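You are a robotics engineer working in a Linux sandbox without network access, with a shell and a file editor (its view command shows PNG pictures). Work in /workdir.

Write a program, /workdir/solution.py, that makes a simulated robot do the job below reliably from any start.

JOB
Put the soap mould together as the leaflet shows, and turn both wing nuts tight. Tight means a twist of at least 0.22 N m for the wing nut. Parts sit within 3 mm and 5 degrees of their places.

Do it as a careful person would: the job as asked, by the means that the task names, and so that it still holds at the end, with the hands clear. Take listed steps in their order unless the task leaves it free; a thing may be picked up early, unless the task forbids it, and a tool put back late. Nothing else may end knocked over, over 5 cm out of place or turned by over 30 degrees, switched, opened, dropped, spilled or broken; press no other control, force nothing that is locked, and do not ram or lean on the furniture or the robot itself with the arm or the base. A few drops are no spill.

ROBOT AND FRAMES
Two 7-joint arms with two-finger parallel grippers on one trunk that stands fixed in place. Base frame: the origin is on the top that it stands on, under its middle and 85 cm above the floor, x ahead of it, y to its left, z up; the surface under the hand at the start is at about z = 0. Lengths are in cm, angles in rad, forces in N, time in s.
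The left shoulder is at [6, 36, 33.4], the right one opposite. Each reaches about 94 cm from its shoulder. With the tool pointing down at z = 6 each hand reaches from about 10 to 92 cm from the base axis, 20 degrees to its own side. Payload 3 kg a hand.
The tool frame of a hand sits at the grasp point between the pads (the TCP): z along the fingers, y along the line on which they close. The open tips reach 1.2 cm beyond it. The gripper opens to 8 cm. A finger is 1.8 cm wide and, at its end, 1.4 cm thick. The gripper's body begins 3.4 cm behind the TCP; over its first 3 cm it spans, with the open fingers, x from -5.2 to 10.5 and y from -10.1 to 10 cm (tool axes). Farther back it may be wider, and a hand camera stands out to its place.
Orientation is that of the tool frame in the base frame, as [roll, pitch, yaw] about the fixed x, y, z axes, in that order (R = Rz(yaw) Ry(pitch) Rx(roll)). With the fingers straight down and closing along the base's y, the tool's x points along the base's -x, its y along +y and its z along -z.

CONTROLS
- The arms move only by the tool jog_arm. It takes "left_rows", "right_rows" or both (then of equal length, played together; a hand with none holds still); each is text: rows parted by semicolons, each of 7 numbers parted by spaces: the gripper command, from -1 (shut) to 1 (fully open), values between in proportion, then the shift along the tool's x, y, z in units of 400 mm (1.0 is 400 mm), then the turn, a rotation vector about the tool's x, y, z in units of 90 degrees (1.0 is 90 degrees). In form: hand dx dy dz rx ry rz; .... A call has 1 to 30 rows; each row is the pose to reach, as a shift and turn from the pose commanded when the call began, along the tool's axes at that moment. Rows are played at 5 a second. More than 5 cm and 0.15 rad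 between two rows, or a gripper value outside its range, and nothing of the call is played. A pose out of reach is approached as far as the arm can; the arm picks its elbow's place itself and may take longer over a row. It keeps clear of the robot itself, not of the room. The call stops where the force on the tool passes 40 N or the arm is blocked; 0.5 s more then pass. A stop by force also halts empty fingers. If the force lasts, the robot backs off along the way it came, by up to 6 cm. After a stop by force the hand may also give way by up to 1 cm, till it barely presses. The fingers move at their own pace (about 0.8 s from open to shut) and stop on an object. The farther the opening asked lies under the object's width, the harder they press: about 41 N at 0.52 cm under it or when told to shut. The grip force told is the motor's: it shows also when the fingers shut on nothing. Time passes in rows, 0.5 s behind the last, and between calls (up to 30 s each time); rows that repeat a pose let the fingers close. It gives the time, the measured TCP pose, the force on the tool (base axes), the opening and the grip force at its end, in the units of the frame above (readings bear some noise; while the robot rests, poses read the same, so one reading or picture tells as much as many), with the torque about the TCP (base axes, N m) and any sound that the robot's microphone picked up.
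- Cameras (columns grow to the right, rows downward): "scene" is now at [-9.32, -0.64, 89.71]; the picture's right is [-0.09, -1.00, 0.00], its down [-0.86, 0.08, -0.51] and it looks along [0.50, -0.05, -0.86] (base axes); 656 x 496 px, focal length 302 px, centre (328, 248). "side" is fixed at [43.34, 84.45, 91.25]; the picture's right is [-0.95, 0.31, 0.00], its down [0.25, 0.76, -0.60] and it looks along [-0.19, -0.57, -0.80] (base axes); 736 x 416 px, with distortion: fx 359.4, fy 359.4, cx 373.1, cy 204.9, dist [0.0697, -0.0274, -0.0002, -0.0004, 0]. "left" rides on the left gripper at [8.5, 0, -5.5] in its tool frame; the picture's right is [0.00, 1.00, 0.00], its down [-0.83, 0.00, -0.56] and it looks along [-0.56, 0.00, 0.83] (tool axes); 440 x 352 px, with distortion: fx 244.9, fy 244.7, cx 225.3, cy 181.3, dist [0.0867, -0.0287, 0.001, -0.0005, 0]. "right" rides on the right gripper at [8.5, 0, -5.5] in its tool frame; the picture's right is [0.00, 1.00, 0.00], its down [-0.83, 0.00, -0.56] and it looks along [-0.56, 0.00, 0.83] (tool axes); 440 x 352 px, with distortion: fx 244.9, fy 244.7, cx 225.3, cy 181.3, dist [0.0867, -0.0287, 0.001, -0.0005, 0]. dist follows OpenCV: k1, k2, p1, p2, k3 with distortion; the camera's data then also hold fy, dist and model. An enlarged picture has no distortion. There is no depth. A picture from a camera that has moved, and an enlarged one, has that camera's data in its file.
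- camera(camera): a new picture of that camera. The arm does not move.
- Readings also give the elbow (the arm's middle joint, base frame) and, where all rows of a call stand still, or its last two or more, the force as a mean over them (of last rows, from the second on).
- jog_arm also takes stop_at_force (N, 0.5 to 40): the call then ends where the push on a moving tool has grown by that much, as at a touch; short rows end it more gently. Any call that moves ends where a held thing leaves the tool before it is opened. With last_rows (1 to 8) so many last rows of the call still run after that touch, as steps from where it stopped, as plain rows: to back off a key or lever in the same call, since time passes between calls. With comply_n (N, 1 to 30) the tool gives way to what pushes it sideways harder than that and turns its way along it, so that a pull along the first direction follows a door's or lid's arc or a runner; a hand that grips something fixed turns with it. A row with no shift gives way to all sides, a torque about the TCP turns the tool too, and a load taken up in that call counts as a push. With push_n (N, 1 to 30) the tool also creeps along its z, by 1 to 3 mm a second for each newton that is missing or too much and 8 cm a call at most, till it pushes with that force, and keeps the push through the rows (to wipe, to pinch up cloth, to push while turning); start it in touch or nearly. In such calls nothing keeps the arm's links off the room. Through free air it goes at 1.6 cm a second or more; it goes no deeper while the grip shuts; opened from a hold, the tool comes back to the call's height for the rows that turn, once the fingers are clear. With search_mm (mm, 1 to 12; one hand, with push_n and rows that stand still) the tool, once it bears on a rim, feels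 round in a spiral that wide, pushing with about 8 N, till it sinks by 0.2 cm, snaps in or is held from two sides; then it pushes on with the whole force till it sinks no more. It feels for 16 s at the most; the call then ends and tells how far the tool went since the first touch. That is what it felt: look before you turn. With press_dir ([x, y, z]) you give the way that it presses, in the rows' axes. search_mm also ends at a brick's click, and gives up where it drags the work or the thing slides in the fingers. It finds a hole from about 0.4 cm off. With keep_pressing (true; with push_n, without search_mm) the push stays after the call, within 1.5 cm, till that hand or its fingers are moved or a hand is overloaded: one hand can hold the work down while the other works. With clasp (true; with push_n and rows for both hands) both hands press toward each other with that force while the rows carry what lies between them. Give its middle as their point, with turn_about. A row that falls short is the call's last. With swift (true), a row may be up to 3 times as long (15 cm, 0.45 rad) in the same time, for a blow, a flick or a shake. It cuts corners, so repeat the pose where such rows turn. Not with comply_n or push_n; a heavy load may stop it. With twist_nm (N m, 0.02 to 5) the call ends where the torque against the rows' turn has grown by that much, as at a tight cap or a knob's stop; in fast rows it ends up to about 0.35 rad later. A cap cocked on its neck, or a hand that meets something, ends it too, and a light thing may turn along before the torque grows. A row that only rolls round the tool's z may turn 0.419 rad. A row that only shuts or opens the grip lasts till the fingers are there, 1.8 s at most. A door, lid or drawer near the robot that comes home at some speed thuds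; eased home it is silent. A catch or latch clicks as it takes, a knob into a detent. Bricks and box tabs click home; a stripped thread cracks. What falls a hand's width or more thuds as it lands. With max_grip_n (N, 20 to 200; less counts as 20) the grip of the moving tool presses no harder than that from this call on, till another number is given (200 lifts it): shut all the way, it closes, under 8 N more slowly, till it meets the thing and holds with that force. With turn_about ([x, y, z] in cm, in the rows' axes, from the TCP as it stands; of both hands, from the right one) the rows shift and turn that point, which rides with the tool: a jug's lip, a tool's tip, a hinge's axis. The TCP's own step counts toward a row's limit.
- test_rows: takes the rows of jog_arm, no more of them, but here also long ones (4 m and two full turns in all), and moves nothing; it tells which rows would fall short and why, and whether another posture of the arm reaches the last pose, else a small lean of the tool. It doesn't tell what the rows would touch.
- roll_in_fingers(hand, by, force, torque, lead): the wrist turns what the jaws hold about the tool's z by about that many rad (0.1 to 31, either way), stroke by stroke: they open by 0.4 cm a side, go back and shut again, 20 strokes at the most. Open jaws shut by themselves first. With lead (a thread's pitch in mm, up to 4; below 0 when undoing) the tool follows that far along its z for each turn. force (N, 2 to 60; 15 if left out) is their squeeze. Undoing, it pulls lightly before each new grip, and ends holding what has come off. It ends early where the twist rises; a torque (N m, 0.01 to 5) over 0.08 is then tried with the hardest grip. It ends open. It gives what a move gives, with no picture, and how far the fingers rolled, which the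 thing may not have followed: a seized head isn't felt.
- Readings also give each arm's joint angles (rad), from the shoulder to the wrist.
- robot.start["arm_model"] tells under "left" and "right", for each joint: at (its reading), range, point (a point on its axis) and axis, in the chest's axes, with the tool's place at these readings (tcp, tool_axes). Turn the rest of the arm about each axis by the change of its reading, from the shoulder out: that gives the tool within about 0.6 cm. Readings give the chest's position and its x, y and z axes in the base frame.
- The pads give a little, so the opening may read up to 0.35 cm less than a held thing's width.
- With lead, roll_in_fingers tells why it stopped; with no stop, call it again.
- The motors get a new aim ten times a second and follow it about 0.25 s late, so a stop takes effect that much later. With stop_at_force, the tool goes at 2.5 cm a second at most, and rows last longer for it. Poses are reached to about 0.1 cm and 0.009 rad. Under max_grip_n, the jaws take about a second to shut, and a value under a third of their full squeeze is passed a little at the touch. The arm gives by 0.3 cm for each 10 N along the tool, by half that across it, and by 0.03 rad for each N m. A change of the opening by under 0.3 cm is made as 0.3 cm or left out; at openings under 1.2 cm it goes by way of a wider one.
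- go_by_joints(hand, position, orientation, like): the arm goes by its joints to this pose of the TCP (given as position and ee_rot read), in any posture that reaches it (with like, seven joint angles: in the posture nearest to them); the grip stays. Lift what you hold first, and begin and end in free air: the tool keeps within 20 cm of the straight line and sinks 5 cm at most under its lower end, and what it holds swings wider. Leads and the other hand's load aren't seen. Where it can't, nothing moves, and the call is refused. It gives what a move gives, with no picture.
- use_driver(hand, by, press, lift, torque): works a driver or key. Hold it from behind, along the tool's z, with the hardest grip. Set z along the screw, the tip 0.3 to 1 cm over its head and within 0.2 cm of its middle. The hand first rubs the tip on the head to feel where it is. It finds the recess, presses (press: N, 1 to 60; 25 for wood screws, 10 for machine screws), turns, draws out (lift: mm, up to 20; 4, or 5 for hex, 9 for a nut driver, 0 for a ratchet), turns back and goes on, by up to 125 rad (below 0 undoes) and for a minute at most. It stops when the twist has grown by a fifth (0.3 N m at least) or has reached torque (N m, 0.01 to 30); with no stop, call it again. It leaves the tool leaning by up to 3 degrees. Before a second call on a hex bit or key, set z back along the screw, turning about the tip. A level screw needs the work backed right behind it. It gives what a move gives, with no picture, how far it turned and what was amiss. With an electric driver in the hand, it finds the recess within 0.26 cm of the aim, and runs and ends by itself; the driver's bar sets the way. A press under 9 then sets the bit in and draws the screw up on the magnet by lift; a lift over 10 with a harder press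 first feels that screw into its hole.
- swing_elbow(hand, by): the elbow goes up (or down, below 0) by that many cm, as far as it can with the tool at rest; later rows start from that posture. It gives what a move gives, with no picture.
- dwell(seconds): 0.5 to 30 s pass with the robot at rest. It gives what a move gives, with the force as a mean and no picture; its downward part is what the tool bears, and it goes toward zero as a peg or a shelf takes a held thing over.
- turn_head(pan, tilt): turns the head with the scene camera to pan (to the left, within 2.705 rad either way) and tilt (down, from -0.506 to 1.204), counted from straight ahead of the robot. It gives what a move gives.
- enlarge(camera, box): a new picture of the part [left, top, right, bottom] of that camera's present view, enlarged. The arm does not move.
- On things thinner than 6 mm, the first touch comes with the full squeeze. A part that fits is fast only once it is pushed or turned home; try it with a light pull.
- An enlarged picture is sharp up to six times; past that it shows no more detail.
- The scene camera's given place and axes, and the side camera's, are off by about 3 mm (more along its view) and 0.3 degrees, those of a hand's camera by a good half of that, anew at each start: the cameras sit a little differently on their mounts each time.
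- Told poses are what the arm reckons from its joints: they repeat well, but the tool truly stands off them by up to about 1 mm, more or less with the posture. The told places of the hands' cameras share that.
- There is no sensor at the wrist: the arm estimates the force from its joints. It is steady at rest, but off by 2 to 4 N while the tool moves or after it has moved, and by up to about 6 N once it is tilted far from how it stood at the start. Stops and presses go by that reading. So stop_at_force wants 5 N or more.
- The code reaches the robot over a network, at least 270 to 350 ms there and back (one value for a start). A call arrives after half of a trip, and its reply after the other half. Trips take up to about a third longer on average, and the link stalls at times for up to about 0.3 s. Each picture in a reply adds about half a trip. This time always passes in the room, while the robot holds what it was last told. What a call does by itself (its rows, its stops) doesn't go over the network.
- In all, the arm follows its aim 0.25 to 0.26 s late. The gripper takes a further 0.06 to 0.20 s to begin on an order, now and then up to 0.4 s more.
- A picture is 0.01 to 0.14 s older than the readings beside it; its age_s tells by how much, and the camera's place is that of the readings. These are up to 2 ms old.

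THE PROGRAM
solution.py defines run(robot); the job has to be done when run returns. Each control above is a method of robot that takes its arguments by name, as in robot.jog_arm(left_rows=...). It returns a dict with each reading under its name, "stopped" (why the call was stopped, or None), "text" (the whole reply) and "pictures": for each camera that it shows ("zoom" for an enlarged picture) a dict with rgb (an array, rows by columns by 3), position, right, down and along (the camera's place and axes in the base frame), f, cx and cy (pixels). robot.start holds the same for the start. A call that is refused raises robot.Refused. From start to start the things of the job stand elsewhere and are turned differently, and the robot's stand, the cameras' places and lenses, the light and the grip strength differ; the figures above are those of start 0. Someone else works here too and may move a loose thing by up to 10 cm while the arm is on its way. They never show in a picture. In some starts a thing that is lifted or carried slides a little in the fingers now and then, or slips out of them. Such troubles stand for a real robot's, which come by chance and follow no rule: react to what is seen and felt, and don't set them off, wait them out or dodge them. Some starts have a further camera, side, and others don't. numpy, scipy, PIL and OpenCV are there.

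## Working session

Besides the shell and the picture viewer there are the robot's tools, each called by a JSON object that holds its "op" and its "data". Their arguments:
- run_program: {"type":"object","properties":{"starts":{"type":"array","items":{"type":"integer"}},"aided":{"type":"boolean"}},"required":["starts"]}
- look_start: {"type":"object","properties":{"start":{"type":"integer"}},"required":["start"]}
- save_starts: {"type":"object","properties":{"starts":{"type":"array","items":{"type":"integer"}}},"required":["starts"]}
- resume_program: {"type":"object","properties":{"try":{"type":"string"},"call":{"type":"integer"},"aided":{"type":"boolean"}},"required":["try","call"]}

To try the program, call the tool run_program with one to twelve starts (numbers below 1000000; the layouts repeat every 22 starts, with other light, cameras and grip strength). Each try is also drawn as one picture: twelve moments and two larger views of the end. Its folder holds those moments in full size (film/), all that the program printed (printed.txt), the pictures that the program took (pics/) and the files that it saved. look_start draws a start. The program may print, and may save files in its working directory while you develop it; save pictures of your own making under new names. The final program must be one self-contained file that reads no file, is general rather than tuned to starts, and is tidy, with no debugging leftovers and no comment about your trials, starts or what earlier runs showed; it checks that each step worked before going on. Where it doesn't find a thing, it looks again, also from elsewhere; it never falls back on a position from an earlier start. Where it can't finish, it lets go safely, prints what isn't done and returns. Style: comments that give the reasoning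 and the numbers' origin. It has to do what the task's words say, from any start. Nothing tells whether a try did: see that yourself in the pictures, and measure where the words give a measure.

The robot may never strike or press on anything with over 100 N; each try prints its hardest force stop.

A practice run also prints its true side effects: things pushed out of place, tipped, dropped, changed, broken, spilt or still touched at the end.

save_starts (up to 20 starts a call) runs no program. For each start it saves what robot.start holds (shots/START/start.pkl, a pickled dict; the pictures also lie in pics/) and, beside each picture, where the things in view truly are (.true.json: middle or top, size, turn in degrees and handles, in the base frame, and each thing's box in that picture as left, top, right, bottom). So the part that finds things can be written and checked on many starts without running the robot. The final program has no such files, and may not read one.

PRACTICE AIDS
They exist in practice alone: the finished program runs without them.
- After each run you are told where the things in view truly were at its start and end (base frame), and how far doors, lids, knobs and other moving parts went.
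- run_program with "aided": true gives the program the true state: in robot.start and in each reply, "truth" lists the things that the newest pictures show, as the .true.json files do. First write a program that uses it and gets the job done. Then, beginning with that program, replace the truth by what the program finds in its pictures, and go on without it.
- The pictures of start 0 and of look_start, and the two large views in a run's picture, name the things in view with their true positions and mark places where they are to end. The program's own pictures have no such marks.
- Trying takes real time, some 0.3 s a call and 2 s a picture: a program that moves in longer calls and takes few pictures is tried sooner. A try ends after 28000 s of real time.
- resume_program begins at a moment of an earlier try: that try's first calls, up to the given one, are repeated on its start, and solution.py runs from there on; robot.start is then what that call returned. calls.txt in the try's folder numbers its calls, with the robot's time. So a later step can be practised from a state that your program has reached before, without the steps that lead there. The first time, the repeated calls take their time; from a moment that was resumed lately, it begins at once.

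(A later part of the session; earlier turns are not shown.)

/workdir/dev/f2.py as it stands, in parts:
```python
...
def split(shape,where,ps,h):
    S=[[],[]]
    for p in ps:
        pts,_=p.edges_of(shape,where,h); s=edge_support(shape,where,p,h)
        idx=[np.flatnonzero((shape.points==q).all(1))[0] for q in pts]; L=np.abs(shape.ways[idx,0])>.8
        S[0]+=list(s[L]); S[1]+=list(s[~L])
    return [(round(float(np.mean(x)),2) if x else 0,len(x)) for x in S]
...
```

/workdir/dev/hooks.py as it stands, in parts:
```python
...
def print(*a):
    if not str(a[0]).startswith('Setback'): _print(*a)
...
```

```bash
cd /workdir && cat dev/src/00_head.py; cat dev/src/80_job.py
```

```text
"""Puts the soap mould together as its leaflet shows, and turns both wing nuts tight.

The leaflet's order: two sides, the long divider, two ends, three cross dividers, two clamp
blocks, two wing nuts.

All is measured with the hands' cameras, by laying the edges of known shapes on those in enlarged
pictures: first the base, then each part before it is taken, in the fingers, and in its seat.
A part that no hand can bring straight in is stood up on the floor or handed to the other arm;
one that lies in a tight corner is first lifted or drawn out into the open; for one that has fallen
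into the mould, what hems it in is taken out again. A check that fails raises a Setback: the hands
are emptied, the part is looked for, and the step is planned anew.
"""

import collections
import contextlib
import functools
import itertools
import random

import cv2
import numpy as np
from scipy.spatial.transform import Rotation


# ----------------------------------------------------------------------------
# The job
# ----------------------------------------------------------------------------

QUARTER = turn(Z, 90 * DEG)
# The leaflet's steps: each part's kind and its seat in the frame of the mould. A nut goes as
# far as the start of its thread; a block's lip points at the middle.
LEAFLET = ([("side", shift(x, 0, GROOVE_FLOOR) @ QUARTER) for x in (SIDE_X, -SIDE_X)]
           + [("long divider", shift(0, 0, GROOVE_FLOOR) @ QUARTER)]
           + [("end", shift(0, y, BASE_TOP)) for y in (END_Y, -END_Y)]
           + [("cross divider", shift(0, y, BASE_TOP)) for y in (0, CELL_Y, -CELL_Y)]
           + [("clamp block", shift(0, way * STUD_Y, BASE_TOP) @ turn(Z, -way * 90 * DEG)) for way in (1, -1)]
           + [("wing nut", shift(0, y, THREAD_TOP)) for y in (STUD_Y, -STUD_Y)])
KIT = collections.Counter(kind for kind, _ in LEAFLET)
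# Places for the camera that between them look behind everything on the bench.
OUTLOOKS = [(31, -3, 50), (28, -20, 42), (30, 16, 42), (42, -6, 42)]


class Job:
    def __init__(self, robot):
        readings, self.bench = dict(robot.start), Bench()
        self.left, self.right = (Arm(robot, side, readings, self.bench) for side in ("left", "right"))
        self.left.other, self.right.other = self.right, self.left

    @property
    def arms(self):
        """Both arms, the one that is over the bench first."""
        return sorted((self.left, self.right), key=lambda arm: abs(arm.pose[1, 3]))

    def loose(self, kind):
        return [part for part in self.bench.parts if part.kind == kind and part.seat is None]

    def missing(self, kind):
        return KIT[kind] - sum(part.kind == kind for part in self.bench.parts)

    # Finding things

    def survey(self):
        """Finds the base, measures both cameras on it and finds the parts."""
        bench = self.bench
        for arm in self.arms:
            arm.line(shift(-8, 0, max(4, 38 - arm.aim[2, 3])) @ arm.aim)
        for eye in OUTLOOKS:
            overlook(self.left, eye)
            picture = mosaic(self.left)
            frame, support = find_base(picture)
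            if support > 0.45:
                break
        else:
            raise Setback("the base is nowhere to be seen")
        bench.frame = frame
        bench.parts = [Part(kind, frame @ slot) for kind, slot in SLOTS]
        calibrate(self.left, [picture])
        picture.wood = self.left.wood
        for part, (_, slot) in zip(bench.parts, SLOTS):
            part.pose = bench.frame @ slot
        play = (0.3, 0.05, 0.02, 0.02, 0.005, 0.005)  # a board can slide along its slot and lean a little
        bench.parts = [part for part in bench.parts
                       if verify(part.kind, part.pose, [picture], bench.hiders((part,)), play, 0.3)[1] > 0.37]
        self.search(picture)
        calibrate(self.right)

    def search(self, picture):
        """Looks closely at whatever in a wide picture may be a missing part."""
        bench = self.bench
        guesses = {kind: [Part(kind, where) for where, score in sightings(kind, picture, bench) if score > 0.35]
                   for kind in KIT if self.missing(kind)}
        likely = {kind: parts[:self.missing(kind)] for kind, parts in guesses.items()}
        bench.parts += sum(likely.values(), [])  # to keep the hand off them meanwhile
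        for kind, parts in guesses.items():
            for part in parts[:len(likely[kind]) + 2]:
                if part in bench.parts or self.missing(kind):
                    self.confirm(part)

    def confirm(self, part):
        """Keeps a part among the known ones only if close pictures show it near its pose."""
        bench = self.bench
        calibrated = [arm for arm in self.arms if arm.wood is not None]
        pictures = close_ups(calibrated, part.middle, part.shape.size / 2, edgewise(part))
        if part in bench.parts:
            bench.parts.remove(part)
        if pictures:
            where, support = recognise(part, pictures, bench)
            if support > 0.48:
                part.pose, part.seat, part.tight = at_rest(bench, part, where), None, False
                bench.parts.append(part)

    def find(self, kind, seat):
        """Looks until no part of a kind is missing: in the seat, which it may have slipped into, then all over."""
        if self.missing(kind):
            self.confirm(Part(kind, self.bench.frame @ seat))
        for eye in OUTLOOKS:
            if self.missing(kind):
                overlook(self.left, eye)
                self.search(mosaic(self.left))
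        if not self.loose(kind):
            raise Stuck(f"no {kind} is to be seen")

    # Putting together

    def move(self, *plans):
        """Takes a part to another place, by one hand or by both in turn, and looks how it has come to rest."""
        (take if len(plans) == 1 else hand_over)(*plans)
        set_down(plans[-1].arm, plans[-1].target)
        self.confirm(plans[-1].part)

    def dig_out(self, part, seat):
        """Takes the mould apart round a part that has fallen into it, the nearest first, and puts that part aside."""
        while not (plans := plan_aside(self.arms, part, seat)):
            in_way = sorted(self.bench.uppermost(), key=lambda other: clearance(part.boxes, other.boxes))
            plans = next(filter(None, (plan_aside(self.arms, other, other.seat) for other in in_way)), None)
            if not plans:
                raise Stuck(f"no hand gets at the {part.kind} in the mould")
            self.move(*plans)
            self.confirm(part)
        self.move(*plans)

    def draw_out(self, plan):
        """Drags a part toward the open, and looks whether it has come along."""
        before = plan.part.middle
        drag(plan)
        self.confirm(plan.part)
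        if np.linalg.norm(plan.part.middle - before) < 1:
            plan.part.visited.append(plan.target)  # so that the next try goes another way
            raise Setback(f"the {plan.part.kind} did not come along with the fingers")

    def fit_next(self, kind, seat):
        """One move toward a step of the leaflet: the plainest that is open."""
        self.left.errand = self.right.errand = None
        for part in self.loose(kind):
            if kind == "wing nut" and np.abs(part.pose[2, [0, 2]]).max() < np.sin(NUT_ROLL / 2):
                self.confirm(part)  # it lay with level wings when it was seen, and may have rolled since
        self.find(kind, seat)
        parts, arms = self.loose(kind), self.arms
        for part, (_, target) in itertools.product(parts, seat_poses(self.bench, kind, seat)):
            if in_place(part, target):
                part.seat = inv(self.bench.frame) @ target
                return
        plan = cheapest(plan_fit(arms, part, seat) for part in parts)
        if not parts[0].is_board and (plan is None or plan.cost > AWKWARD):
            detour = cheapest(plan_detour(arms, part, seat) for part in parts)
            if detour and detour is cheapest([plan, detour]):
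                return self.move(detour)
        if plan:
            take(plan)
            return put_in(plan.arm, plan.target)
        for part in parts:
            if kind != "wing nut" and (plans := plan_handover(arms, part, seat)):
                hand_over(*plans)
                return put_in(plans[1].arm, plans[1].target)
        if plan := cheapest(plan_rescue(arms, part, seat) for part in parts if not part.is_board):
            return self.move(plan)
        for part in parts:
            if np.less(np.abs(carry(inv(self.bench.frame), part.middle)), (SIDE_X, END_Y, MOULD_TOP)).all():
                return self.dig_out(part, seat)
        # Only what lies on the floor can be dragged, not what has come to lie on the mould.
        if plan := cheapest(plan_drag(arms, part) for part in parts if part.middle[2] < 4.5):
            return self.draw_out(plan)
        for part in parts:
            self.confirm(part)
        raise Stuck(f"no hand gets at the {kind}")

    def free_hands(self):
        """Gets both hands empty and into free air. Returns the parts that they held."""
        held = [arm.held for arm in self.arms if arm.held]
        for arm in self.arms:
            if arm.held:
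                with contextlib.suppress(Lost):
                    check_grip(arm)
                    put_back(arm)
            if arm.opening == 0:
                arm.grip(opening_for(arm.width))
            if arm.pose[2, 3] < 15:
                arm.line(arm.above(arm.aim, 4))
        return held

    def recover(self, setback):
        """Notes where a move went wrong, so that the next plan is another, and looks for what has gone astray."""
        print(f"Setback: {setback}")
        lost = [setback.part] if isinstance(setback, Lost) else []
        for arm in self.arms:
            if isinstance(setback, Stuck):
                arm.mishaps.clear()  # with no other way known, those that were ruled out get another chance
            elif arm.errand is not None:
                arm.mishaps.append((arm.errand, GOT_AWAY if lost or "left the tool" in str(setback) else HELD_UP))
            arm.errand = None
        for part in lost + self.free_hands():
            self.confirm(part)

    def fitted(self, kind, seat):
        """The part of that kind that is in a seat, if one is."""
        return next((part for part in self.bench.seated() if part.kind == kind and gap(part.seat, seat)[0] < 1), None)

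    def is_done(self, kind, seat):
        part = self.fitted(kind, seat)
        return part is not None and (kind != "wing nut" or part.tight)

    def steps_left(self):
        return [step for step, (kind, seat) in enumerate(LEAFLET) if not self.is_done(kind, seat)]

    def assemble(self):
        """Always works on the first step that is not done, which may be one that had to be undone."""
        # A lying nut takes up to six moves, and more if it falls. Three looks that bring up no way on are enough.
        patience = [24] * len(LEAFLET)
        while self.steps_left():
            step = self.steps_left()[0]
            kind, seat = LEAFLET[step]
            part = self.fitted(kind, seat)
            if patience[step] <= 0:
                raise Setback(f"the {kind} is not {'tight' if part else 'in'}")
            patience[step] -= 1
            try:
                if part:
                    tighten(self.arms, part)
                else:
                    self.fit_next(kind, seat)
            except Setback as setback:
                patience[step] -= 7 if isinstance(setback, Stuck) else 0
                self.recover(setback)

    def inspect(self):
        """A last look at the whole mould, and a closer one where a part does not show clearly in its seat."""
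        bench = self.bench

        def look(point, radius):
            pictures = close_ups(self.arms, point, radius) or []
            for picture in pictures:
                picture.camera = bench.frame @ inv(see_mould(bench, picture)) @ picture.camera
            return pictures

        def shows(part, pictures):
            fits = [verify(part.kind, part.pose, [picture], bench.hiders((part,)), (0.1,) * 3 + (0.02,) * 3, 0.25)
                    for picture in pictures]
            return any(support > 0.4 and gap(where, part.pose)[0] < 0.3 for where, support in fits)

        whole = look(carry(bench.frame, MOULD_TOP * Z), 13)
        for part in bench.seated():
            if not (shows(part, whole) or shows(part, look(part.middle, 7))):
                part.seat = None
                raise Setback(f"a {part.kind} does not show in its seat")


def run(robot):
    job = Job(robot)
    try:
        job.survey()
        job.assemble()
        job.inspect()
        print("The mould is together and both wing nuts are tight.")
    except Exception as reason:  # whatever the trouble is, the hands still have to let go and get clear
        undone = ", ".join(LEAFLET[step][0] for step in job.steps_left())
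        print(f"Not done: {reason}. Steps left: {undone or 'none known'}.")
        job.free_hands()
    for arm in job.arms:
        with contextlib.suppress(Setback):
            arm.park()
```

{"op": "run_program", "data": {"starts": [238,239,240,241,242,243,244,245]}}

```text
start 238: the program ran to its end; ended at 914 s after 488 calls; force stops 0; side effects: none; picture: runs/069_start238/film.png
truly, at the start (base frame, cm): mould side middle [33.3, 28.8, 3.7], turned 0.0 degrees; mould side middle [33.3, 21.0, 3.7], turned 0.0 degrees; long divider middle [33.3, 24.9, 3.7], turned 0.0 degrees; mould end middle [35.3, -13.7, 3.4], turned 0.0 degrees; mould end middle [17.2, -19.5, 0.6], turned -87.0 degrees; cross divider middle [35.3, -19.9, 3.4], turned 0.0 degrees; cross divider middle [35.3, -22.6, 3.4], turned 0.0 degrees; cross divider middle [35.3, -25.3, 3.4], turned 0.0 degrees; clamp block middle [23.1, 13.1, 3.6], turned -90.0 degrees; clamp block middle [24.8, -19.1, 3.6], turned -101.0 degrees; wing nut middle [23.1, -3.0, 2.0], turned -90.0 degrees; wing nut middle [23.1, -10.2, 2.0], turned -90.0 degrees; stain spray trigger middle [50.3, 20.3, 18.3], turned to -0.0 degrees (shut 0.0, open 18.0); sprayer pump handle middle [63.0, 7.0, 24.1], slid to 0.0 (shut 0.0, open 9.0); sprayer trigger button middle [63.0, 1.2, 21.0], slid to -0.0 (shut 0.0, open 0.4); stain spray middle [53.5, 20.8, 11.8], turned -170.0 degrees
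truly, at the end (base frame, cm): mould side middle [30.9, 3.2, 4.6], turned 90.0 degrees; mould side middle [42.5, 3.1, 4.6], turned -90.0 degrees; long divider middle [36.7, 3.2, 4.6], turned 90.0 degrees; mould end middle [36.7, 12.0, 4.9], turned 180.0 degrees; mould end middle [36.7, -5.6, 4.9], turned 0.0 degrees; cross divider middle [36.7, 3.2, 4.9], turned 0.0 degrees; cross divider middle [36.8, 7.3, 4.9], turned 0.0 degrees; cross divider middle [36.8, -1.0, 4.9], turned 180.0 degrees; clamp block middle [36.7, 14.0, 5.4], turned 89.0 degrees; clamp block middle [36.7, -7.5, 5.4], turned -90.0 degrees; wing nut middle [36.6, -8.2, 9.1], turned -112.0 degrees; wing nut middle [36.7, 14.6, 9.1], turned -104.0 degrees; water pitcher middle [28.6, 79.0, 8.5], turned -125.0 degrees; detergent pump middle [64.1, 78.0, 22.9], slid to -0.0 (shut 0.0, open 1.3); softener pump middle [64.0, 64.0, 22.9], slid to -0.0 (shut 0.0, open 1.3); hand-crank washer lid middle [52.8, 105.0, 24.0], turned to -0.0 degrees (shut 0.0, open 100.0)
truly, parts that move: stain spray trigger turns from 0 (shut) to 18 (open) degrees: -0 at the start, -0 to -0 on the way, -0 at the end; sprayer pump handle slides from 0 (shut) to 90 (open) mm: 0 at the start, 0 to 0 on the way, 0 at the end; sprayer trigger button slides from 0 (shut) to 4 (open) mm: -0 at the start, -0 to -0 on the way, -0 at the end; grater drum turns from 0 (shut) to 360 (open) degrees: 0 at the start, 0 to 0 on the way, 0 at the end; soap flaker crank turns from 0 (shut) to 360 (open) degrees: 0 at the start, 0 to 0 on the way, 0 at the end; flake drawer slides from 0 (shut) to 80 (open) mm: 0 at the start, 0 to 0 on the way, 0 at the end; softener pump slides from 0 (shut) to 13 (open) mm: -0 at the start, -0 to -0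 on the way, -0 at the end; detergent pump slides from 0 (shut) to 13 (open) mm: -0 at the start, -0 to -0 on the way, -0 at the end
The mould is together and both wing nuts are tight.

start 239: the program ran to its end; ended at 1029 s after 542 calls; force stops 0; side effects: none; picture: runs/069_start239/film.png
truly, at the start (base frame, cm): mould side middle [33.3, 23.8, 3.7], turned 0.0 degrees; mould side middle [33.3, 16.0, 3.7], turned 0.0 degrees; long divider middle [33.3, 19.9, 3.7], turned 0.0 degrees; mould end middle [35.3, -18.7, 3.4], turned 0.0 degrees; mould end middle [35.3, -22.0, 3.4], turned 0.0 degrees; cross divider middle [35.3, -24.9, 3.4], turned 0.0 degrees; cross divider middle [35.3, -27.6, 3.4], turned 0.0 degrees; cross divider middle [35.3, -30.3, 3.4], turned 0.0 degrees; clamp block middle [23.1, 8.2, 3.6], turned -90.0 degrees; clamp block middle [23.1, 0.2, 3.6], turned -90.0 degrees; wing nut middle [19.9, -26.4, 1.7], turned -69.0 degrees; wing nut middle [20.9, -17.9, 1.7], turned 158.0 degrees; stain spray trigger middle [50.3, 15.3, 18.3], turned to -0.0 degrees (shut 0.0, open 18.0); sprayer pump handle middle [63.0, 2.0, 24.1], slid to 0.0 (shut 0.0, open 9.0); shutter crank middle [70.1, -28.0, 38.4], turned to 0.0 degrees (shut 0.0, open 360.0); battery charger plug middle [75.7, -24.0, 14.0], turned -90.0 degrees
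truly, at the end (base frame, cm): mould side middle [30.9, -1.8, 4.6], turned 89.0 degrees; mould side middle [42.5, -1.9, 4.6], turned -91.0 degrees; long divider middle [36.7, -1.9, 4.6], turned 89.0 degrees; mould end middle [36.8, 6.9, 4.9], turned 180.0 degrees; mould end middle [36.5, -10.6, 4.9], turned 0.0 degrees; cross divider middle [36.7, -1.9, 4.9], turned 0.0 degrees; cross divider middle [36.8, 2.3, 4.9], turned 0.0 degrees; cross divider middle [36.6, -6.1, 4.9], turned 180.0 degrees; clamp block middle [36.8, 8.9, 5.4], turned 90.0 degrees; clamp block middle [36.6, -12.6, 5.4], turned -91.0 degrees; wing nut middle [36.6, -13.2, 9.1], turned 144.0 degrees; wing nut middle [36.8, 9.6, 9.1], turned -86.0 degrees; water pitcher middle [28.6, 74.0, 8.5], turned -125.0 degrees; softener pump middle [64.0, 59.0, 22.9], slid to -0.0 (shut 0.0, open 1.3); grater drum middle [38.0, -43.0, 13.5], turned to 0.0 degrees (shut 0.0, open 360.0)
truly, parts that move: stain spray trigger turns from 0 (shut) to 18 (open) degrees: -0 at the start, -0 to -0 on the way, -0 at the end; sprayer pump handle slides from 0 (shut) to 90 (open) mm: 0 at the start, 0 to 0 on the way, 0 at the end; shutter crank turns from 0 (shut) to 360 (open) degrees: 0 at the start, 0 to 0 on the way, 0 at the end; charger lid turns from 0 (shut) to 100 (open) degrees: -0 at the start, -0 to -0 on the way, -0 at the end; grater drum turns from 0 (shut) to 360 (open) degrees: 0 at the start, 0 to 0 on the way, 0 at the end; sprayer trigger button slides from 0 (shut) to 4 (open) mm: -0 at the start, -0 to -0 on the way, -0 at the end; soap flaker crank turns from 0 (shut) to 360 (open) degrees: 0 at the start, 0 to 0 on the way, 0 at the end; flake drawer slides from 0 (shut) to 80 (open) mm: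 0 at the start, 0 to 0 on the way, 0 at the end
The mould is together and both wing nuts are tight.

start 240: the program ran to its end; ended at 986 s after 519 calls; force stops 0; side effects: none; picture: runs/069_start240/film.png
truly, at the start (base frame, cm): mould side middle [28.3, 33.8, 3.7], turned 0.0 degrees; mould side middle [28.3, 26.0, 3.7], turned 0.0 degrees; long divider middle [28.3, 29.9, 3.7], turned 0.0 degrees; mould end middle [30.3, -8.7, 3.4], turned 0.0 degrees; mould end middle [19.5, -18.9, 3.1], turned -83.0 degrees; cross divider middle [30.3, -14.9, 3.4], turned 0.0 degrees; cross divider middle [30.3, -17.6, 3.4], turned 0.0 degrees; cross divider middle [30.3, -20.3, 3.4], turned 0.0 degrees; clamp block middle [18.1, 18.1, 3.6], turned -90.0 degrees; clamp block middle [18.1, 10.1, 3.6], turned -90.0 degrees; wing nut middle [14.0, -16.4, 1.0], turned -156.0 degrees; wing nut middle [18.1, -5.2, 2.0], turned -90.0 degrees; shutter crank middle [65.1, -18.0, 38.4], turned to 0.0 degrees (shut 0.0, open 360.0); stain spray trigger middle [45.3, 25.3, 18.3], turned to -0.0 degrees (shut 0.0, open 18.0); sprayer pump handle middle [58.0, 12.0, 24.1], slid to 0.0 (shut 0.0, open 9.0); sprayer trigger button middle [58.0, 6.2, 21.0], slid to -0.0 (shut 0.0, open 0.4)
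truly, at the end (base frame, cm): mould side middle [26.0, 8.3, 4.6], turned 90.0 degrees; mould side middle [37.6, 8.2, 4.6], turned -90.0 degrees; long divider middle [31.8, 8.2, 4.6], turned 90.0 degrees; mould end middle [31.8, 17.1, 4.9], turned -1.0 degrees; mould end middle [31.8, -0.6, 4.9], turned 180.0 degrees; cross divider middle [31.8, 8.2, 4.9], turned 179.0 degrees; cross divider middle [31.8, 12.4, 4.9], turned 180.0 degrees; cross divider middle [31.8, 4.0, 4.9], turned 179.0 degrees; clamp block middle [31.8, 18.9, 5.4], turned 90.0 degrees; clamp block middle [31.7, -2.6, 5.4], turned -91.0 degrees; wing nut middle [31.6, -3.2, 9.1], turned -156.0 degrees; wing nut middle [31.8, 19.6, 9.1], turned -148.0 degrees; softener pump middle [59.0, 69.0, 22.9], slid to -0.0 (shut 0.0, open 1.3); detergent pump middle [59.1, 83.0, 22.9], slid to -0.0 (shut 0.0, open 1.3); water pitcher middle [23.6, 84.0, 8.5], turned -125.0 degrees; soap mould leaflet middle [42.4, 57.8, 13.3], turned -90.0 degrees
truly, parts that move: shutter crank turns from 0 (shut) to 360 (open) degrees: 0 at the start, 0 to 0 on the way, 0 at the end; stain spray trigger turns from 0 (shut) to 18 (open) degrees: -0 at the start, -0 to -0 on the way, -0 at the end; sprayer pump handle slides from 0 (shut) to 90 (open) mm: 0 at the start, 0 to 0 on the way, 0 at the end; sprayer trigger button slides from 0 (shut) to 4 (open) mm: -0 at the start, -0 to -0 on the way, -0 at the end; sprayer vent button slides from 0 (shut) to 4 (open) mm: -0 at the start, -0 to -0 on the way, -0 at the end; soap flaker crank turns from 0 (shut) to 360 (open) degrees: 0 at the start, 0 to 0 on the way, 0 at the end; grater drum turns from 0 (shut) to 360 (open) degrees: 0 at the start, 0 to 0 on the way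, 0 at the end; flake drawer slides from 0 (shut) to 80 (open) mm: 0 at the start, 0 to 0 on the way, 0 at the end
The mould is together and both wing nuts are tight.

start 241: the program ran to its end; ended at 1916 s after 923 calls; force stops 0; side effects: none; picture: runs/069_start241/film.png
truly, at the start (base frame, cm): mould side middle [28.3, 23.8, 3.7], turned 0.0 degrees; mould side middle [28.3, 16.0, 3.7], turned 0.0 degrees; long divider middle [28.3, 19.9, 3.7], turned 0.0 degrees; mould end middle [30.3, -18.7, 3.4], turned 0.0 degrees; mould end middle [30.3, -22.0, 3.4], turned 0.0 degrees; cross divider middle [30.3, -24.9, 3.4], turned 0.0 degrees; cross divider middle [30.3, -27.6, 3.4], turned 0.0 degrees; cross divider middle [30.3, -30.3, 3.4], turned 0.0 degrees; clamp block middle [18.1, 8.1, 3.6], turned -90.0 degrees; clamp block middle [16.0, -24.1, 3.6], turned 142.0 degrees; wing nut middle [16.6, -9.1, 1.7], turned -27.0 degrees; wing nut middle [18.9, -18.1, 1.7], turned -168.0 degrees; sprayer vent button middle [61.4, 2.0, 19.0], slid to -0.0 (shut 0.0, open 0.4); sprayer pump handle middle [58.0, 2.0, 24.1], slid to 0.0 (shut 0.0, open 9.0); sprayer trigger button middle [58.0, -3.8, 21.0], slid to -0.0 (shut 0.0, open 0.4); pressure sprayer middle [58.0, 1.3, 10.5], turned 90.0 degrees
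truly, at the end (base frame, cm): mould side middle [26.0, -1.7, 4.6], turned -90.0 degrees; mould side middle [37.5, -1.8, 4.6], turned -90.0 degrees; long divider middle [31.8, -1.8, 4.6], turned 90.0 degrees; mould end middle [31.8, 7.1, 4.9], turned 179.0 degrees; mould end middle [31.7, -10.6, 4.9], turned -1.0 degrees; cross divider middle [31.7, -1.8, 4.9], turned -1.0 degrees; cross divider middle [31.7, 2.4, 4.9], turned -1.0 degrees; cross divider middle [31.7, -5.9, 4.9], turned 0.0 degrees; clamp block middle [31.8, 8.9, 5.4], turned 89.0 degrees; clamp block middle [31.6, -12.6, 5.4], turned -90.0 degrees; wing nut middle [31.7, -13.2, 9.1], turned -48.0 degrees; wing nut middle [31.8, 9.6, 9.1], turned -88.0 degrees; detergent pump middle [59.0, 73.0, 22.9], slid to -0.0 (shut 0.0, open 1.3); hand-crank washer lid middle [47.8, 100.0, 24.0], turned to -0.0 degrees (shut 0.0, open 100.0); water pitcher middle [23.6, 74.0, 8.5], turned -125.0 degrees; softener pump middle [59.0, 59.0, 22.9], slid to -0.0 (shut 0.0, open 1.3)
truly, parts that move: sprayer vent button slides from 0 (shut) to 4 (open) mm: -0 at the start, -0 to -0 on the way, -0 at the end; sprayer pump handle slides from 0 (shut) to 90 (open) mm: 0 at the start, 0 to 0 on the way, 0 at the end; sprayer trigger button slides from 0 (shut) to 4 (open) mm: -0 at the start, -0 to -0 on the way, -0 at the end; stain spray trigger turns from 0 (shut) to 18 (open) degrees: -0 at the start, -0 to -0 on the way, -0 at the end; soap flaker crank turns from 0 (shut) to 360 (open) degrees: 0 at the start, 0 to 0 on the way, 0 at the end; softener pump slides from 0 (shut) to 13 (open) mm: -0 at the start, -0 to -0 on the way, -0 at the end; detergent pump slides from 0 (shut) to 13 (open) mm: -0 at the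 start, -0 to -0 on the way, -0 at the end; hand-crank washer lid turns from 0 (shut) to 100 (open) degrees: -0 at the start, -0 to -0 on the way, -0 at the end
Setback: the cross divider is not in the fingers
Setback: the cross divider got away from under the fingers
Setback: the cross divider got away from under the fingers
Setback: the cross divider was not found by the fingers
Setback: the cross divider got away from under the fingers
Setback: the cross divider was not found by the fingers
Setback: the cross divider got away from under the fingers
Setback: the left arm was stopped on its way: stopped (left hand): the held thing left the tool; the commanded pose is now the measured one
Setback: the left arm was stopped on its way: stopped (left hand): the held thing left the tool; the commanded pose is now the measured one
Setback: the left arm was stopped on its way: stopped (left hand): the held thing left the tool; the commanded pose is now the measured one
The mould is together and both wing nuts are tight.

start 242: the program ran to its end; ended at 1038 s after 554 calls; force stops 0; side effects: none; picture: runs/069_start242/film.png
truly, at the start (base frame, cm): mould side middle [28.3, 28.8, 3.7], turned 0.0 degrees; mould side middle [28.3, 21.0, 3.7], turned 0.0 degrees; long divider middle [28.3, 24.9, 3.7], turned 0.0 degrees; mould end middle [30.3, -13.7, 3.4], turned 0.0 degrees; mould end middle [30.3, -17.0, 3.4], turned 0.0 degrees; cross divider middle [30.3, -19.9, 3.4], turned 0.0 degrees; cross divider middle [30.3, -22.6, 3.4], turned 0.0 degrees; cross divider middle [30.3, -25.3, 3.4], turned 0.0 degrees; clamp block middle [18.1, 13.2, 3.6], turned -90.0 degrees; clamp block middle [18.1, 5.2, 3.6], turned -90.0 degrees;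 wing nut middle [15.4, -6.0, 1.7], turned 129.0 degrees; wing nut middle [17.0, -14.3, 1.7], turned -103.0 degrees; stain spray trigger middle [45.3, 20.3, 18.3], turned to -0.0 degrees (shut 0.0, open 18.0); sprayer pump handle middle [58.0, 7.0, 24.1], slid to 0.0 (shut 0.0, open 9.0); stain spray middle [48.5, 20.8, 11.8], turned -170.0 degrees; sprayer trigger button middle [58.0, 1.2, 21.0], slid to -0.0 (shut 0.0, open 0.4)
truly, at the end (base frame, cm): mould side middle [25.9, 3.2, 4.6], turned 89.0 degrees; mould side middle [37.6, 3.1, 4.6], turned -90.0 degrees; long divider middle [31.8, 3.2, 4.6], turned 89.0 degrees; mould end middle [31.8, 12.0, 4.9], turned 179.0 degrees; mould end middle [31.7, -5.7, 4.9], turned -1.0 degrees; cross divider middle [31.7, 3.1, 4.9], turned -1.0 degrees; cross divider middle [31.8, 7.4, 4.9], turned 180.0 degrees; cross divider middle [31.7, -1.1, 4.9], turned 179.0 degrees; clamp block middle [31.9, 13.9, 5.4], turned 89.0 degrees; clamp block middle [31.6, -7.6, 5.4], turned -91.0 degrees; wing nut middle [31.6, -8.2, 9.1], turned -112.0 degrees; wing nut middle [31.8, 14.6, 9.1], turned -154.0 degrees; detergent pump middle [59.0, 78.0, 22.9], slid to -0.0 (shut 0.0, open 1.3); softener pump middle [59.0, 64.0, 22.9], slid to -0.0 (shut 0.0, open 1.3); water pitcher middle [23.6, 79.0, 8.5], turned -125.0 degrees; hand-crank washer lid middle [47.8, 105.0, 24.0], turned to -0.0 degrees (shut 0.0, open 100.0)
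truly, parts that move: stain spray trigger turns from 0 (shut) to 18 (open) degrees: -0 at the start, -0 to -0 on the way, -0 at the end; sprayer pump handle slides from 0 (shut) to 90 (open) mm: 0 at the start, 0 to 0 on the way, 0 at the end; sprayer trigger button slides from 0 (shut) to 4 (open) mm: -0 at the start, -0 to -0 on the way, -0 at the end; soap flaker crank turns from 0 (shut) to 360 (open) degrees: 0 at the start, 0 to 0 on the way, 0 at the end; grater drum turns from 0 (shut) to 360 (open) degrees: 0 at the start, 0 to 0 on the way, 0 at the end; softener pump slides from 0 (shut) to 13 (open) mm: -0 at the start, -0 to -0 on the way, -0 at the end; detergent pump slides from 0 (shut) to 13 (open) mm: -0 at the start, -0 to -0 on the way, -0 at the end; hand-crank washer lid turns from 0 (shut) to 100 (open) degrees: -0 at the start, -0 to -0 on the way, -0 at the end
The mould is together and both wing nuts are tight.

start 243: the program ran to its end; ended at 1041 s after 536 calls; force stops 0; side effects: none; picture: runs/069_start243/film.png
truly, at the start (base frame, cm): mould side middle [33.3, 23.8, 3.7], turned 0.0 degrees; mould side middle [33.3, 16.0, 3.7], turned 0.0 degrees; long divider middle [33.3, 19.9, 3.7], turned 0.0 degrees; mould end middle [25.0, -30.9, 3.1], turned -88.0 degrees; mould end middle [35.3, -22.0, 3.4], turned 0.0 degrees; cross divider middle [35.3, -24.9, 3.4], turned 0.0 degrees; cross divider middle [35.3, -27.6, 3.4], turned 0.0 degrees; cross divider middle [35.3, -30.3, 3.4], turned 0.0 degrees; clamp block middle [23.1, 8.2, 3.6], turned -90.0 degrees; clamp block middle [23.6, -9.2, 3.6], turned -35.0 degrees; wing nut middle [42.8, -17.9, 1.7], turned -23.0 degrees; wing nut middle [24.8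, -16.6, 1.7], turned 2.0 degrees; sprayer pump handle middle [63.0, 2.0, 24.1], slid to 0.0 (shut 0.0, open 9.0); sprayer vent button middle [66.4, 2.0, 19.0], slid to -0.0 (shut 0.0, open 0.4); stain spray trigger middle [50.3, 15.3, 18.3], turned to -0.0 degrees (shut 0.0, open 18.0); sprayer trigger button middle [63.0, -3.8, 21.0], slid to -0.0 (shut 0.0, open 0.4)
truly, at the end (base frame, cm): mould side middle [31.0, -1.9, 4.6], turned 89.0 degrees; mould side middle [42.5, -2.0, 4.6], turned -91.0 degrees; long divider middle [36.7, -1.9, 4.6], turned 90.0 degrees; mould end middle [36.7, -10.8, 4.9], turned 180.0 degrees; mould end middle [36.9, 6.9, 4.9], turned 179.0 degrees; cross divider middle [36.8, -1.9, 4.9], turned 0.0 degrees; cross divider middle [36.8, 2.3, 4.9], turned 0.0 degrees; cross divider middle [36.7, -6.2, 4.9], turned 179.0 degrees; clamp block middle [36.6, -12.7, 5.4], turned -91.0 degrees; clamp block middle [36.8, 8.9, 5.4], turned 90.0 degrees; wing nut middle [36.6, -13.3, 9.1], turned -62.0 degrees; wing nut middle [36.8, 9.5, 9.1], turned -108.0 degrees; water pitcher middle [28.6, 74.0, 8.5], turned -125.0 degrees; hand-crank washer lid middle [52.8, 100.0, 24.0], turned to -0.0 degrees (shut 0.0, open 100.0); detergent pump middle [64.0, 73.0, 22.9], slid to -0.0 (shut 0.0, open 1.3); softener pump middle [64.0, 59.0, 22.9], slid to -0.0 (shut 0.0, open 1.3)
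truly, parts that move: sprayer pump handle slides from 0 (shut) to 90 (open) mm: 0 at the start, 0 to 0 on the way, 0 at the end; sprayer vent button slides from 0 (shut) to 4 (open) mm: -0 at the start, -0 to -0 on the way, -0 at the end; stain spray trigger turns from 0 (shut) to 18 (open) degrees: -0 at the start, -0 to -0 on the way, -0 at the end; sprayer trigger button slides from 0 (shut) to 4 (open) mm: -0 at the start, -0 to -0 on the way, -0 at the end; grater drum turns from 0 (shut) to 360 (open) degrees: 0 at the start, 0 to 0 on the way, 0 at the end; shutter crank turns from 0 (shut) to 360 (open) degrees: 0 at the start, 0 to 0 on the way, 0 at the end; soap flaker crank turns from 0 (shut) to 360 (open) degrees: 0 at the start, 0 to 0 on the way, 0 at the end; flake drawer slides from 0 (shut) to 80 (open) mm: 0 at the start, 0 to 0 on the way, 0 at the end
Setback: the left arm was stopped on its way: stopped (left hand): the held thing left the tool; the commanded pose is now the measured one
The mould is together and both wing nuts are tight.

start 244: the program ran to its end; ended at 1252 s after 628 calls; force stops 0; side effects: none; picture: runs/069_start244/film.png
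truly, at the start (base frame, cm): mould side middle [33.3, 33.8, 3.7], turned 0.0 degrees; mould side middle [33.3, 26.0, 3.7], turned 0.0 degrees; long divider middle [33.3, 29.9, 3.7], turned 0.0 degrees; mould end middle [35.3, -8.7, 3.4], turned 0.0 degrees; mould end middle [35.3, -12.0, 3.4], turned 0.0 degrees; cross divider middle [35.3, -14.9, 3.4], turned 0.0 degrees; cross divider middle [35.3, -17.6, 3.4], turned 0.0 degrees; cross divider middle [35.3, -20.3, 3.4], turned 0.0 degrees; clamp block middle [23.1, 18.1, 3.6], turned -90.0 degrees; clamp block middle [23.8, -21.3, 3.6], turned 39.0 degrees; wing nut middle [24.7, -3.9, 1.7], turned -162.0 degrees; wing nut middle [20.8, -14.3, 1.7], turned -50.0 degrees; sprayer pump handle middle [63.0, 12.0, 24.1], slid to 0.0 (shut 0.0, open 9.0); stain spray trigger middle [50.3, 25.3, 18.3], turned to -0.0 degrees (shut 0.0, open 18.0); sprayer trigger button middle [63.0, 6.2, 21.0], slid to -0.0 (shut 0.0, open 0.4); grater drum middle [38.0, -33.0, 13.5], turned to 0.0 degrees (shut 0.0, open 360.0)
truly, at the end (base frame, cm): mould side middle [30.8, 8.1, 4.6], turned 90.0 degrees; mould side middle [42.4, 8.0, 4.6], turned -90.0 degrees; long divider middle [36.6, 8.1, 4.6], turned 90.0 degrees; mould end middle [36.5, 16.9, 4.9], turned 0.0 degrees; mould end middle [36.5, -0.8, 4.9], turned 0.0 degrees; cross divider middle [36.5, 8.0, 4.9], turned 0.0 degrees; cross divider middle [36.5, 12.3, 4.9], turned 180.0 degrees; cross divider middle [36.5, 3.8, 4.9], turned 180.0 degrees; clamp block middle [36.6, 18.8, 5.4], turned 90.0 degrees; clamp block middle [36.6, -2.7, 5.4], turned -91.0 degrees; wing nut middle [36.6, -3.3, 9.1], turned 66.0 degrees; wing nut middle [36.7, 19.5, 9.1], turned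 59.0 degrees; water pitcher middle [28.6, 84.0, 8.5], turned -125.0 degrees; softener pump middle [64.0, 69.0, 22.9], slid to -0.0 (shut 0.0, open 1.3); detergent pump middle [64.1, 83.0, 22.9], slid to -0.0 (shut 0.0, open 1.3); soap mould leaflet middle [47.4, 57.8, 13.3], turned -90.0 degrees
truly, parts that move: sprayer pump handle slides from 0 (shut) to 90 (open) mm: 0 at the start, 0 to 0 on the way, 0 at the end; stain spray trigger turns from 0 (shut) to 18 (open) degrees: -0 at the start, -0 to -0 on the way, -0 at the end; sprayer trigger button slides from 0 (shut) to 4 (open) mm: -0 at the start, -0 to -0 on the way, -0 at the end; grater drum turns from 0 (shut) to 360 (open) degrees: 0 at the start, 0 to 0 on the way, 0 at the end; shutter crank turns from 0 (shut) to 360 (open) degrees: 0 at the start, 0 to 0 on the way, 0 at the end; soap flaker crank turns from 0 (shut) to 360 (open) degrees: 0 at the start, 0 to 0 on the way, 0 at the end; flake drawer slides from 0 (shut) to 80 (open) mm: 0 at the start, 0 to 0 on the way, 0 at the end; softener pump slides from 0 (shut) to 13 (open) mm: -0 at the start, -0 to -0 on the way, -0 at the end
Setback: the side does not stand in its seat
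Setback: the left arm was stopped on its way: stopped (left hand): the held thing left the tool; the commanded pose is now the measured one
Setback: the left arm was stopped on its way: stopped (left hand): the held thing left the tool; the commanded pose is now the measured one
The mould is together and both wing nuts are tight.

start 245: the program ran to its end; ended at 1091 s after 573 calls; force stops 0; side effects: none; picture: runs/069_start245/film.png
truly, at the start (base frame, cm): mould side middle [33.3, 28.8, 3.7], turned 0.0 degrees; mould side middle [33.3, 21.0, 3.7], turned 0.0 degrees; long divider middle [33.3, 24.9, 3.7], turned 0.0 degrees; mould end middle [35.3, -13.7, 3.4], turned 0.0 degrees; mould end middle [35.3, -17.0, 3.4], turned 0.0 degrees; cross divider middle [35.3, -19.9, 3.4], turned 0.0 degrees; cross divider middle [35.3, -22.6, 3.4], turned 0.0 degrees; cross divider middle [35.3, -25.3, 3.4], turned 0.0 degrees; clamp block middle [16.0, -10.0, 2.5], turned 177.0 degrees; clamp block middle [24.6, -4.7, 3.6], turned -75.0 degrees; wing nut middle [22.6, -25.7, 1.7], turned -26.0 degrees; wing nut middle [21.5, -14.7, 1.7], turned 23.0 degrees; sprayer pump handle middle [63.0, 7.0, 24.1], slid to 0.0 (shut 0.0, open 9.0); sprayer trigger button middle [63.0, 1.2, 21.0], slid to -0.0 (shut 0.0, open 0.4); stain spray trigger middle [50.3, 20.3, 18.3], turned to -0.0 degrees (shut 0.0, open 18.0); grater drum middle [38.0, -38.0, 13.5], turned to 0.0 degrees (shut 0.0, open 360.0)
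truly, at the end (base frame, cm): mould side middle [30.9, 3.3, 4.6], turned 90.0 degrees; mould side middle [42.5, 3.2, 4.6], turned -90.0 degrees; long divider middle [36.7, 3.3, 4.6], turned 90.0 degrees; mould end middle [36.7, 12.1, 4.9], turned -1.0 degrees; mould end middle [36.6, -5.6, 4.9], turned -1.0 degrees; cross divider middle [36.7, 3.3, 4.9], turned 0.0 degrees; cross divider middle [36.8, 7.4, 4.9], turned -1.0 degrees; cross divider middle [36.7, -1.0, 4.9], turned 179.0 degrees; clamp block middle [36.7, -7.5, 5.4], turned -90.0 degrees; clamp block middle [36.8, 14.1, 5.4], turned 89.0 degrees; wing nut middle [36.6, -8.1, 9.1], turned -33.0 degrees; wing nut middle [36.8, 14.7, 9.1], turned 72.0 degrees; water pitcher middle [28.6, 79.0, 8.5], turned -125.0 degrees; detergent pump middle [64.0, 78.0, 22.9], slid to -0.0 (shut 0.0, open 1.3); softener pump middle [64.0, 64.0, 22.9], slid to -0.0 (shut 0.0, open 1.3); hand-crank washer lid middle [52.8, 105.0, 24.0], turned to -0.0 degrees (shut 0.0, open 100.0)
truly, parts that move: sprayer pump handle slides from 0 (shut) to 90 (open) mm: 0 at the start, 0 to 0 on the way, 0 at the end; sprayer trigger button slides from 0 (shut) to 4 (open) mm: -0 at the start, -0 to -0 on the way, -0 at the end; stain spray trigger turns from 0 (shut) to 18 (open) degrees: -0 at the start, -0 to -0 on the way, -0 at the end; grater drum turns from 0 (shut) to 360 (open) degrees: 0 at the start, 0 to 0 on the way, 0 at the end; soap flaker crank turns from 0 (shut) to 360 (open) degrees: 0 at the start, 0 to 0 on the way, 0 at the end; flake drawer slides from 0 (shut) to 80 (open) mm: 0 at the start, 0 to 0 on the way, 0 at the end; softener pump slides from 0 (shut) to 13 (open) mm: -0 at the start, -0 to -0 on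 the way, -0 at the end; detergent pump slides from 0 (shut) to 13 (open) mm: -0 at the start, -0 to -0 on the way, -0 at the end
Setback: the left arm was stopped on its way: stopped (left hand): the held thing left the tool; the commanded pose is now the measured one
The mould is together and both wing nuts are tight.
```

```bash
cd /workdir; ls runs/069_start241/ ; ls runs/069_start241/pics | wc -l; cut -c1-200 runs/069_start241/calls.txt | sed -n '150,330p' | grep -n -v "^$" | cut -c1-170 | awk 'NR%1==0' | grep -E "enlarge|push_n|stop" | head -100
```

```text
calls.txt
film
film.png
pics
printed.txt
solution.py
374
6:155 294.1 s enlarge
9:158 298.3 s enlarge
17:166 312.3 s enlarge
19:168 314.4 s enlarge
21:170 316.8 s enlarge
27:176 327.9 s enlarge
31:180 337.0 s enlarge
39:188 351.5 s enlarge
41:190 353.5 s enlarge
43:192 355.7 s enlarge
49:198 367.4 s enlarge
53:202 375.1 s enlarge
62:211 392.6 s enlarge
64:213 396.3 s enlarge
67:216 406.5 s enlarge
77:226 429.3 s enlarge
79:228 431.9 s enlarge
82:231 440.9 s enlarge
92:241 461.5 s enlarge
94:243 464.8 s enlarge
98:247 476.4 s enlarge
103:252 485.0 s enlarge
105:254 487.0 s enlarge
109:258 500.1 s enlarge
119:268 521.0 s enlarge
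121:270 524.9 s enlarge
125:274 536.0 s enlarge
131:280 546.3 s enlarge
134:283 550.2 s enlarge
138:287 561.0 s enlarge
148:297 582.6 s enlarge
150:299 587.9 s enlarge
154:303 598.7 s enlarge
162:311 614.4 s enlarge
164:313 616.2 s enlarge
166:315 618.7 s enlarge
172:321 630.8 s enlarge
180:329 648.2 s enlarge
```

View /workdir/runs/069_start241/film.png

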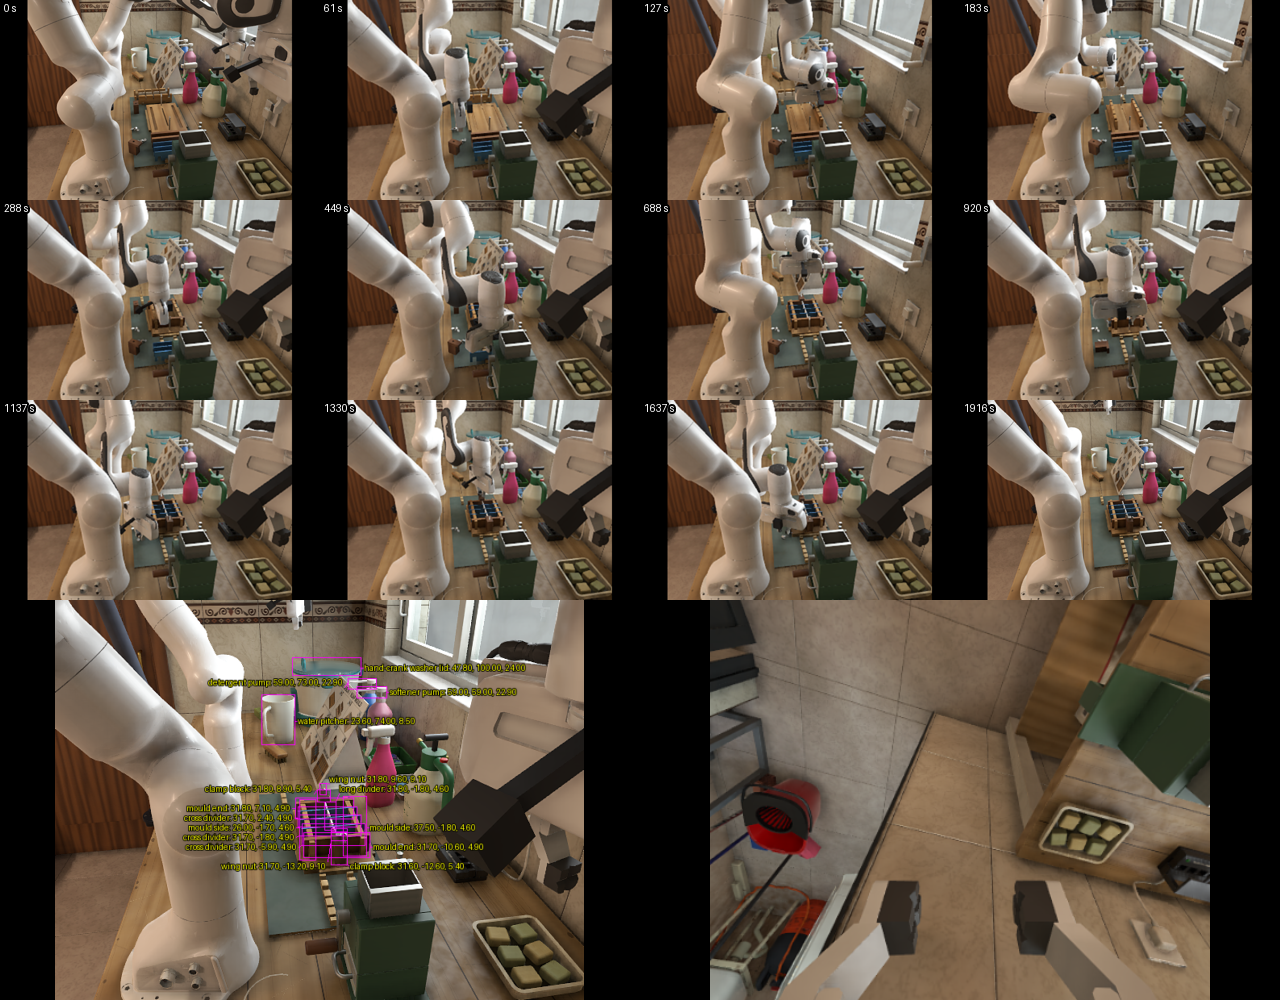

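```bash
cd /workdir && ls runs/069_start241/pics | head -8; python - <<'E'
import glob,cv2,numpy as np
calls=[l.split() for l in open('/workdir/runs/069_start241/calls.txt')]
en=[c[0] for c in calls if c[3] in('enlarge','camera')]
fs=sorted(glob.glob('/workdir/runs/069_start241/pics/*zoom*.png')+glob.glob('/workdir/runs/069_start241/pics/*zoom*.jpg'))
print(len(en),len(fs))
sel=[(n,f) for n,f in zip(en,fs) if 195<=int(n)<=345]
ims=[]
for n,f in sel:
    im=cv2.imread(f); s=300/max(im.shape[:2]); im=cv2.resize(im,None,fx=s,fy=s,interpolation=cv2.INTER_AREA)
    c=np.zeros((250,300,3),np.uint8); h=min(250,im.shape[0]); c[:h,:im.shape[1]]=im[:h]
    cv2.putText(c,n,(4,18),0,.6,(0,255,255),2); ims.append(c)
while len(ims)%6: ims.append(np.zeros_like(ims[0]))
cv2.imwrite('/tmp/s.png',np.vstack([np.hstack(ims[i:i+6]) for i in range(0,len(ims),6)]))
E
```

```text
000_left.json
000_left.png
000_right.json
000_right.png
000_scene.json
000_scene.png
000_side.json
000_side.png
183 183
```

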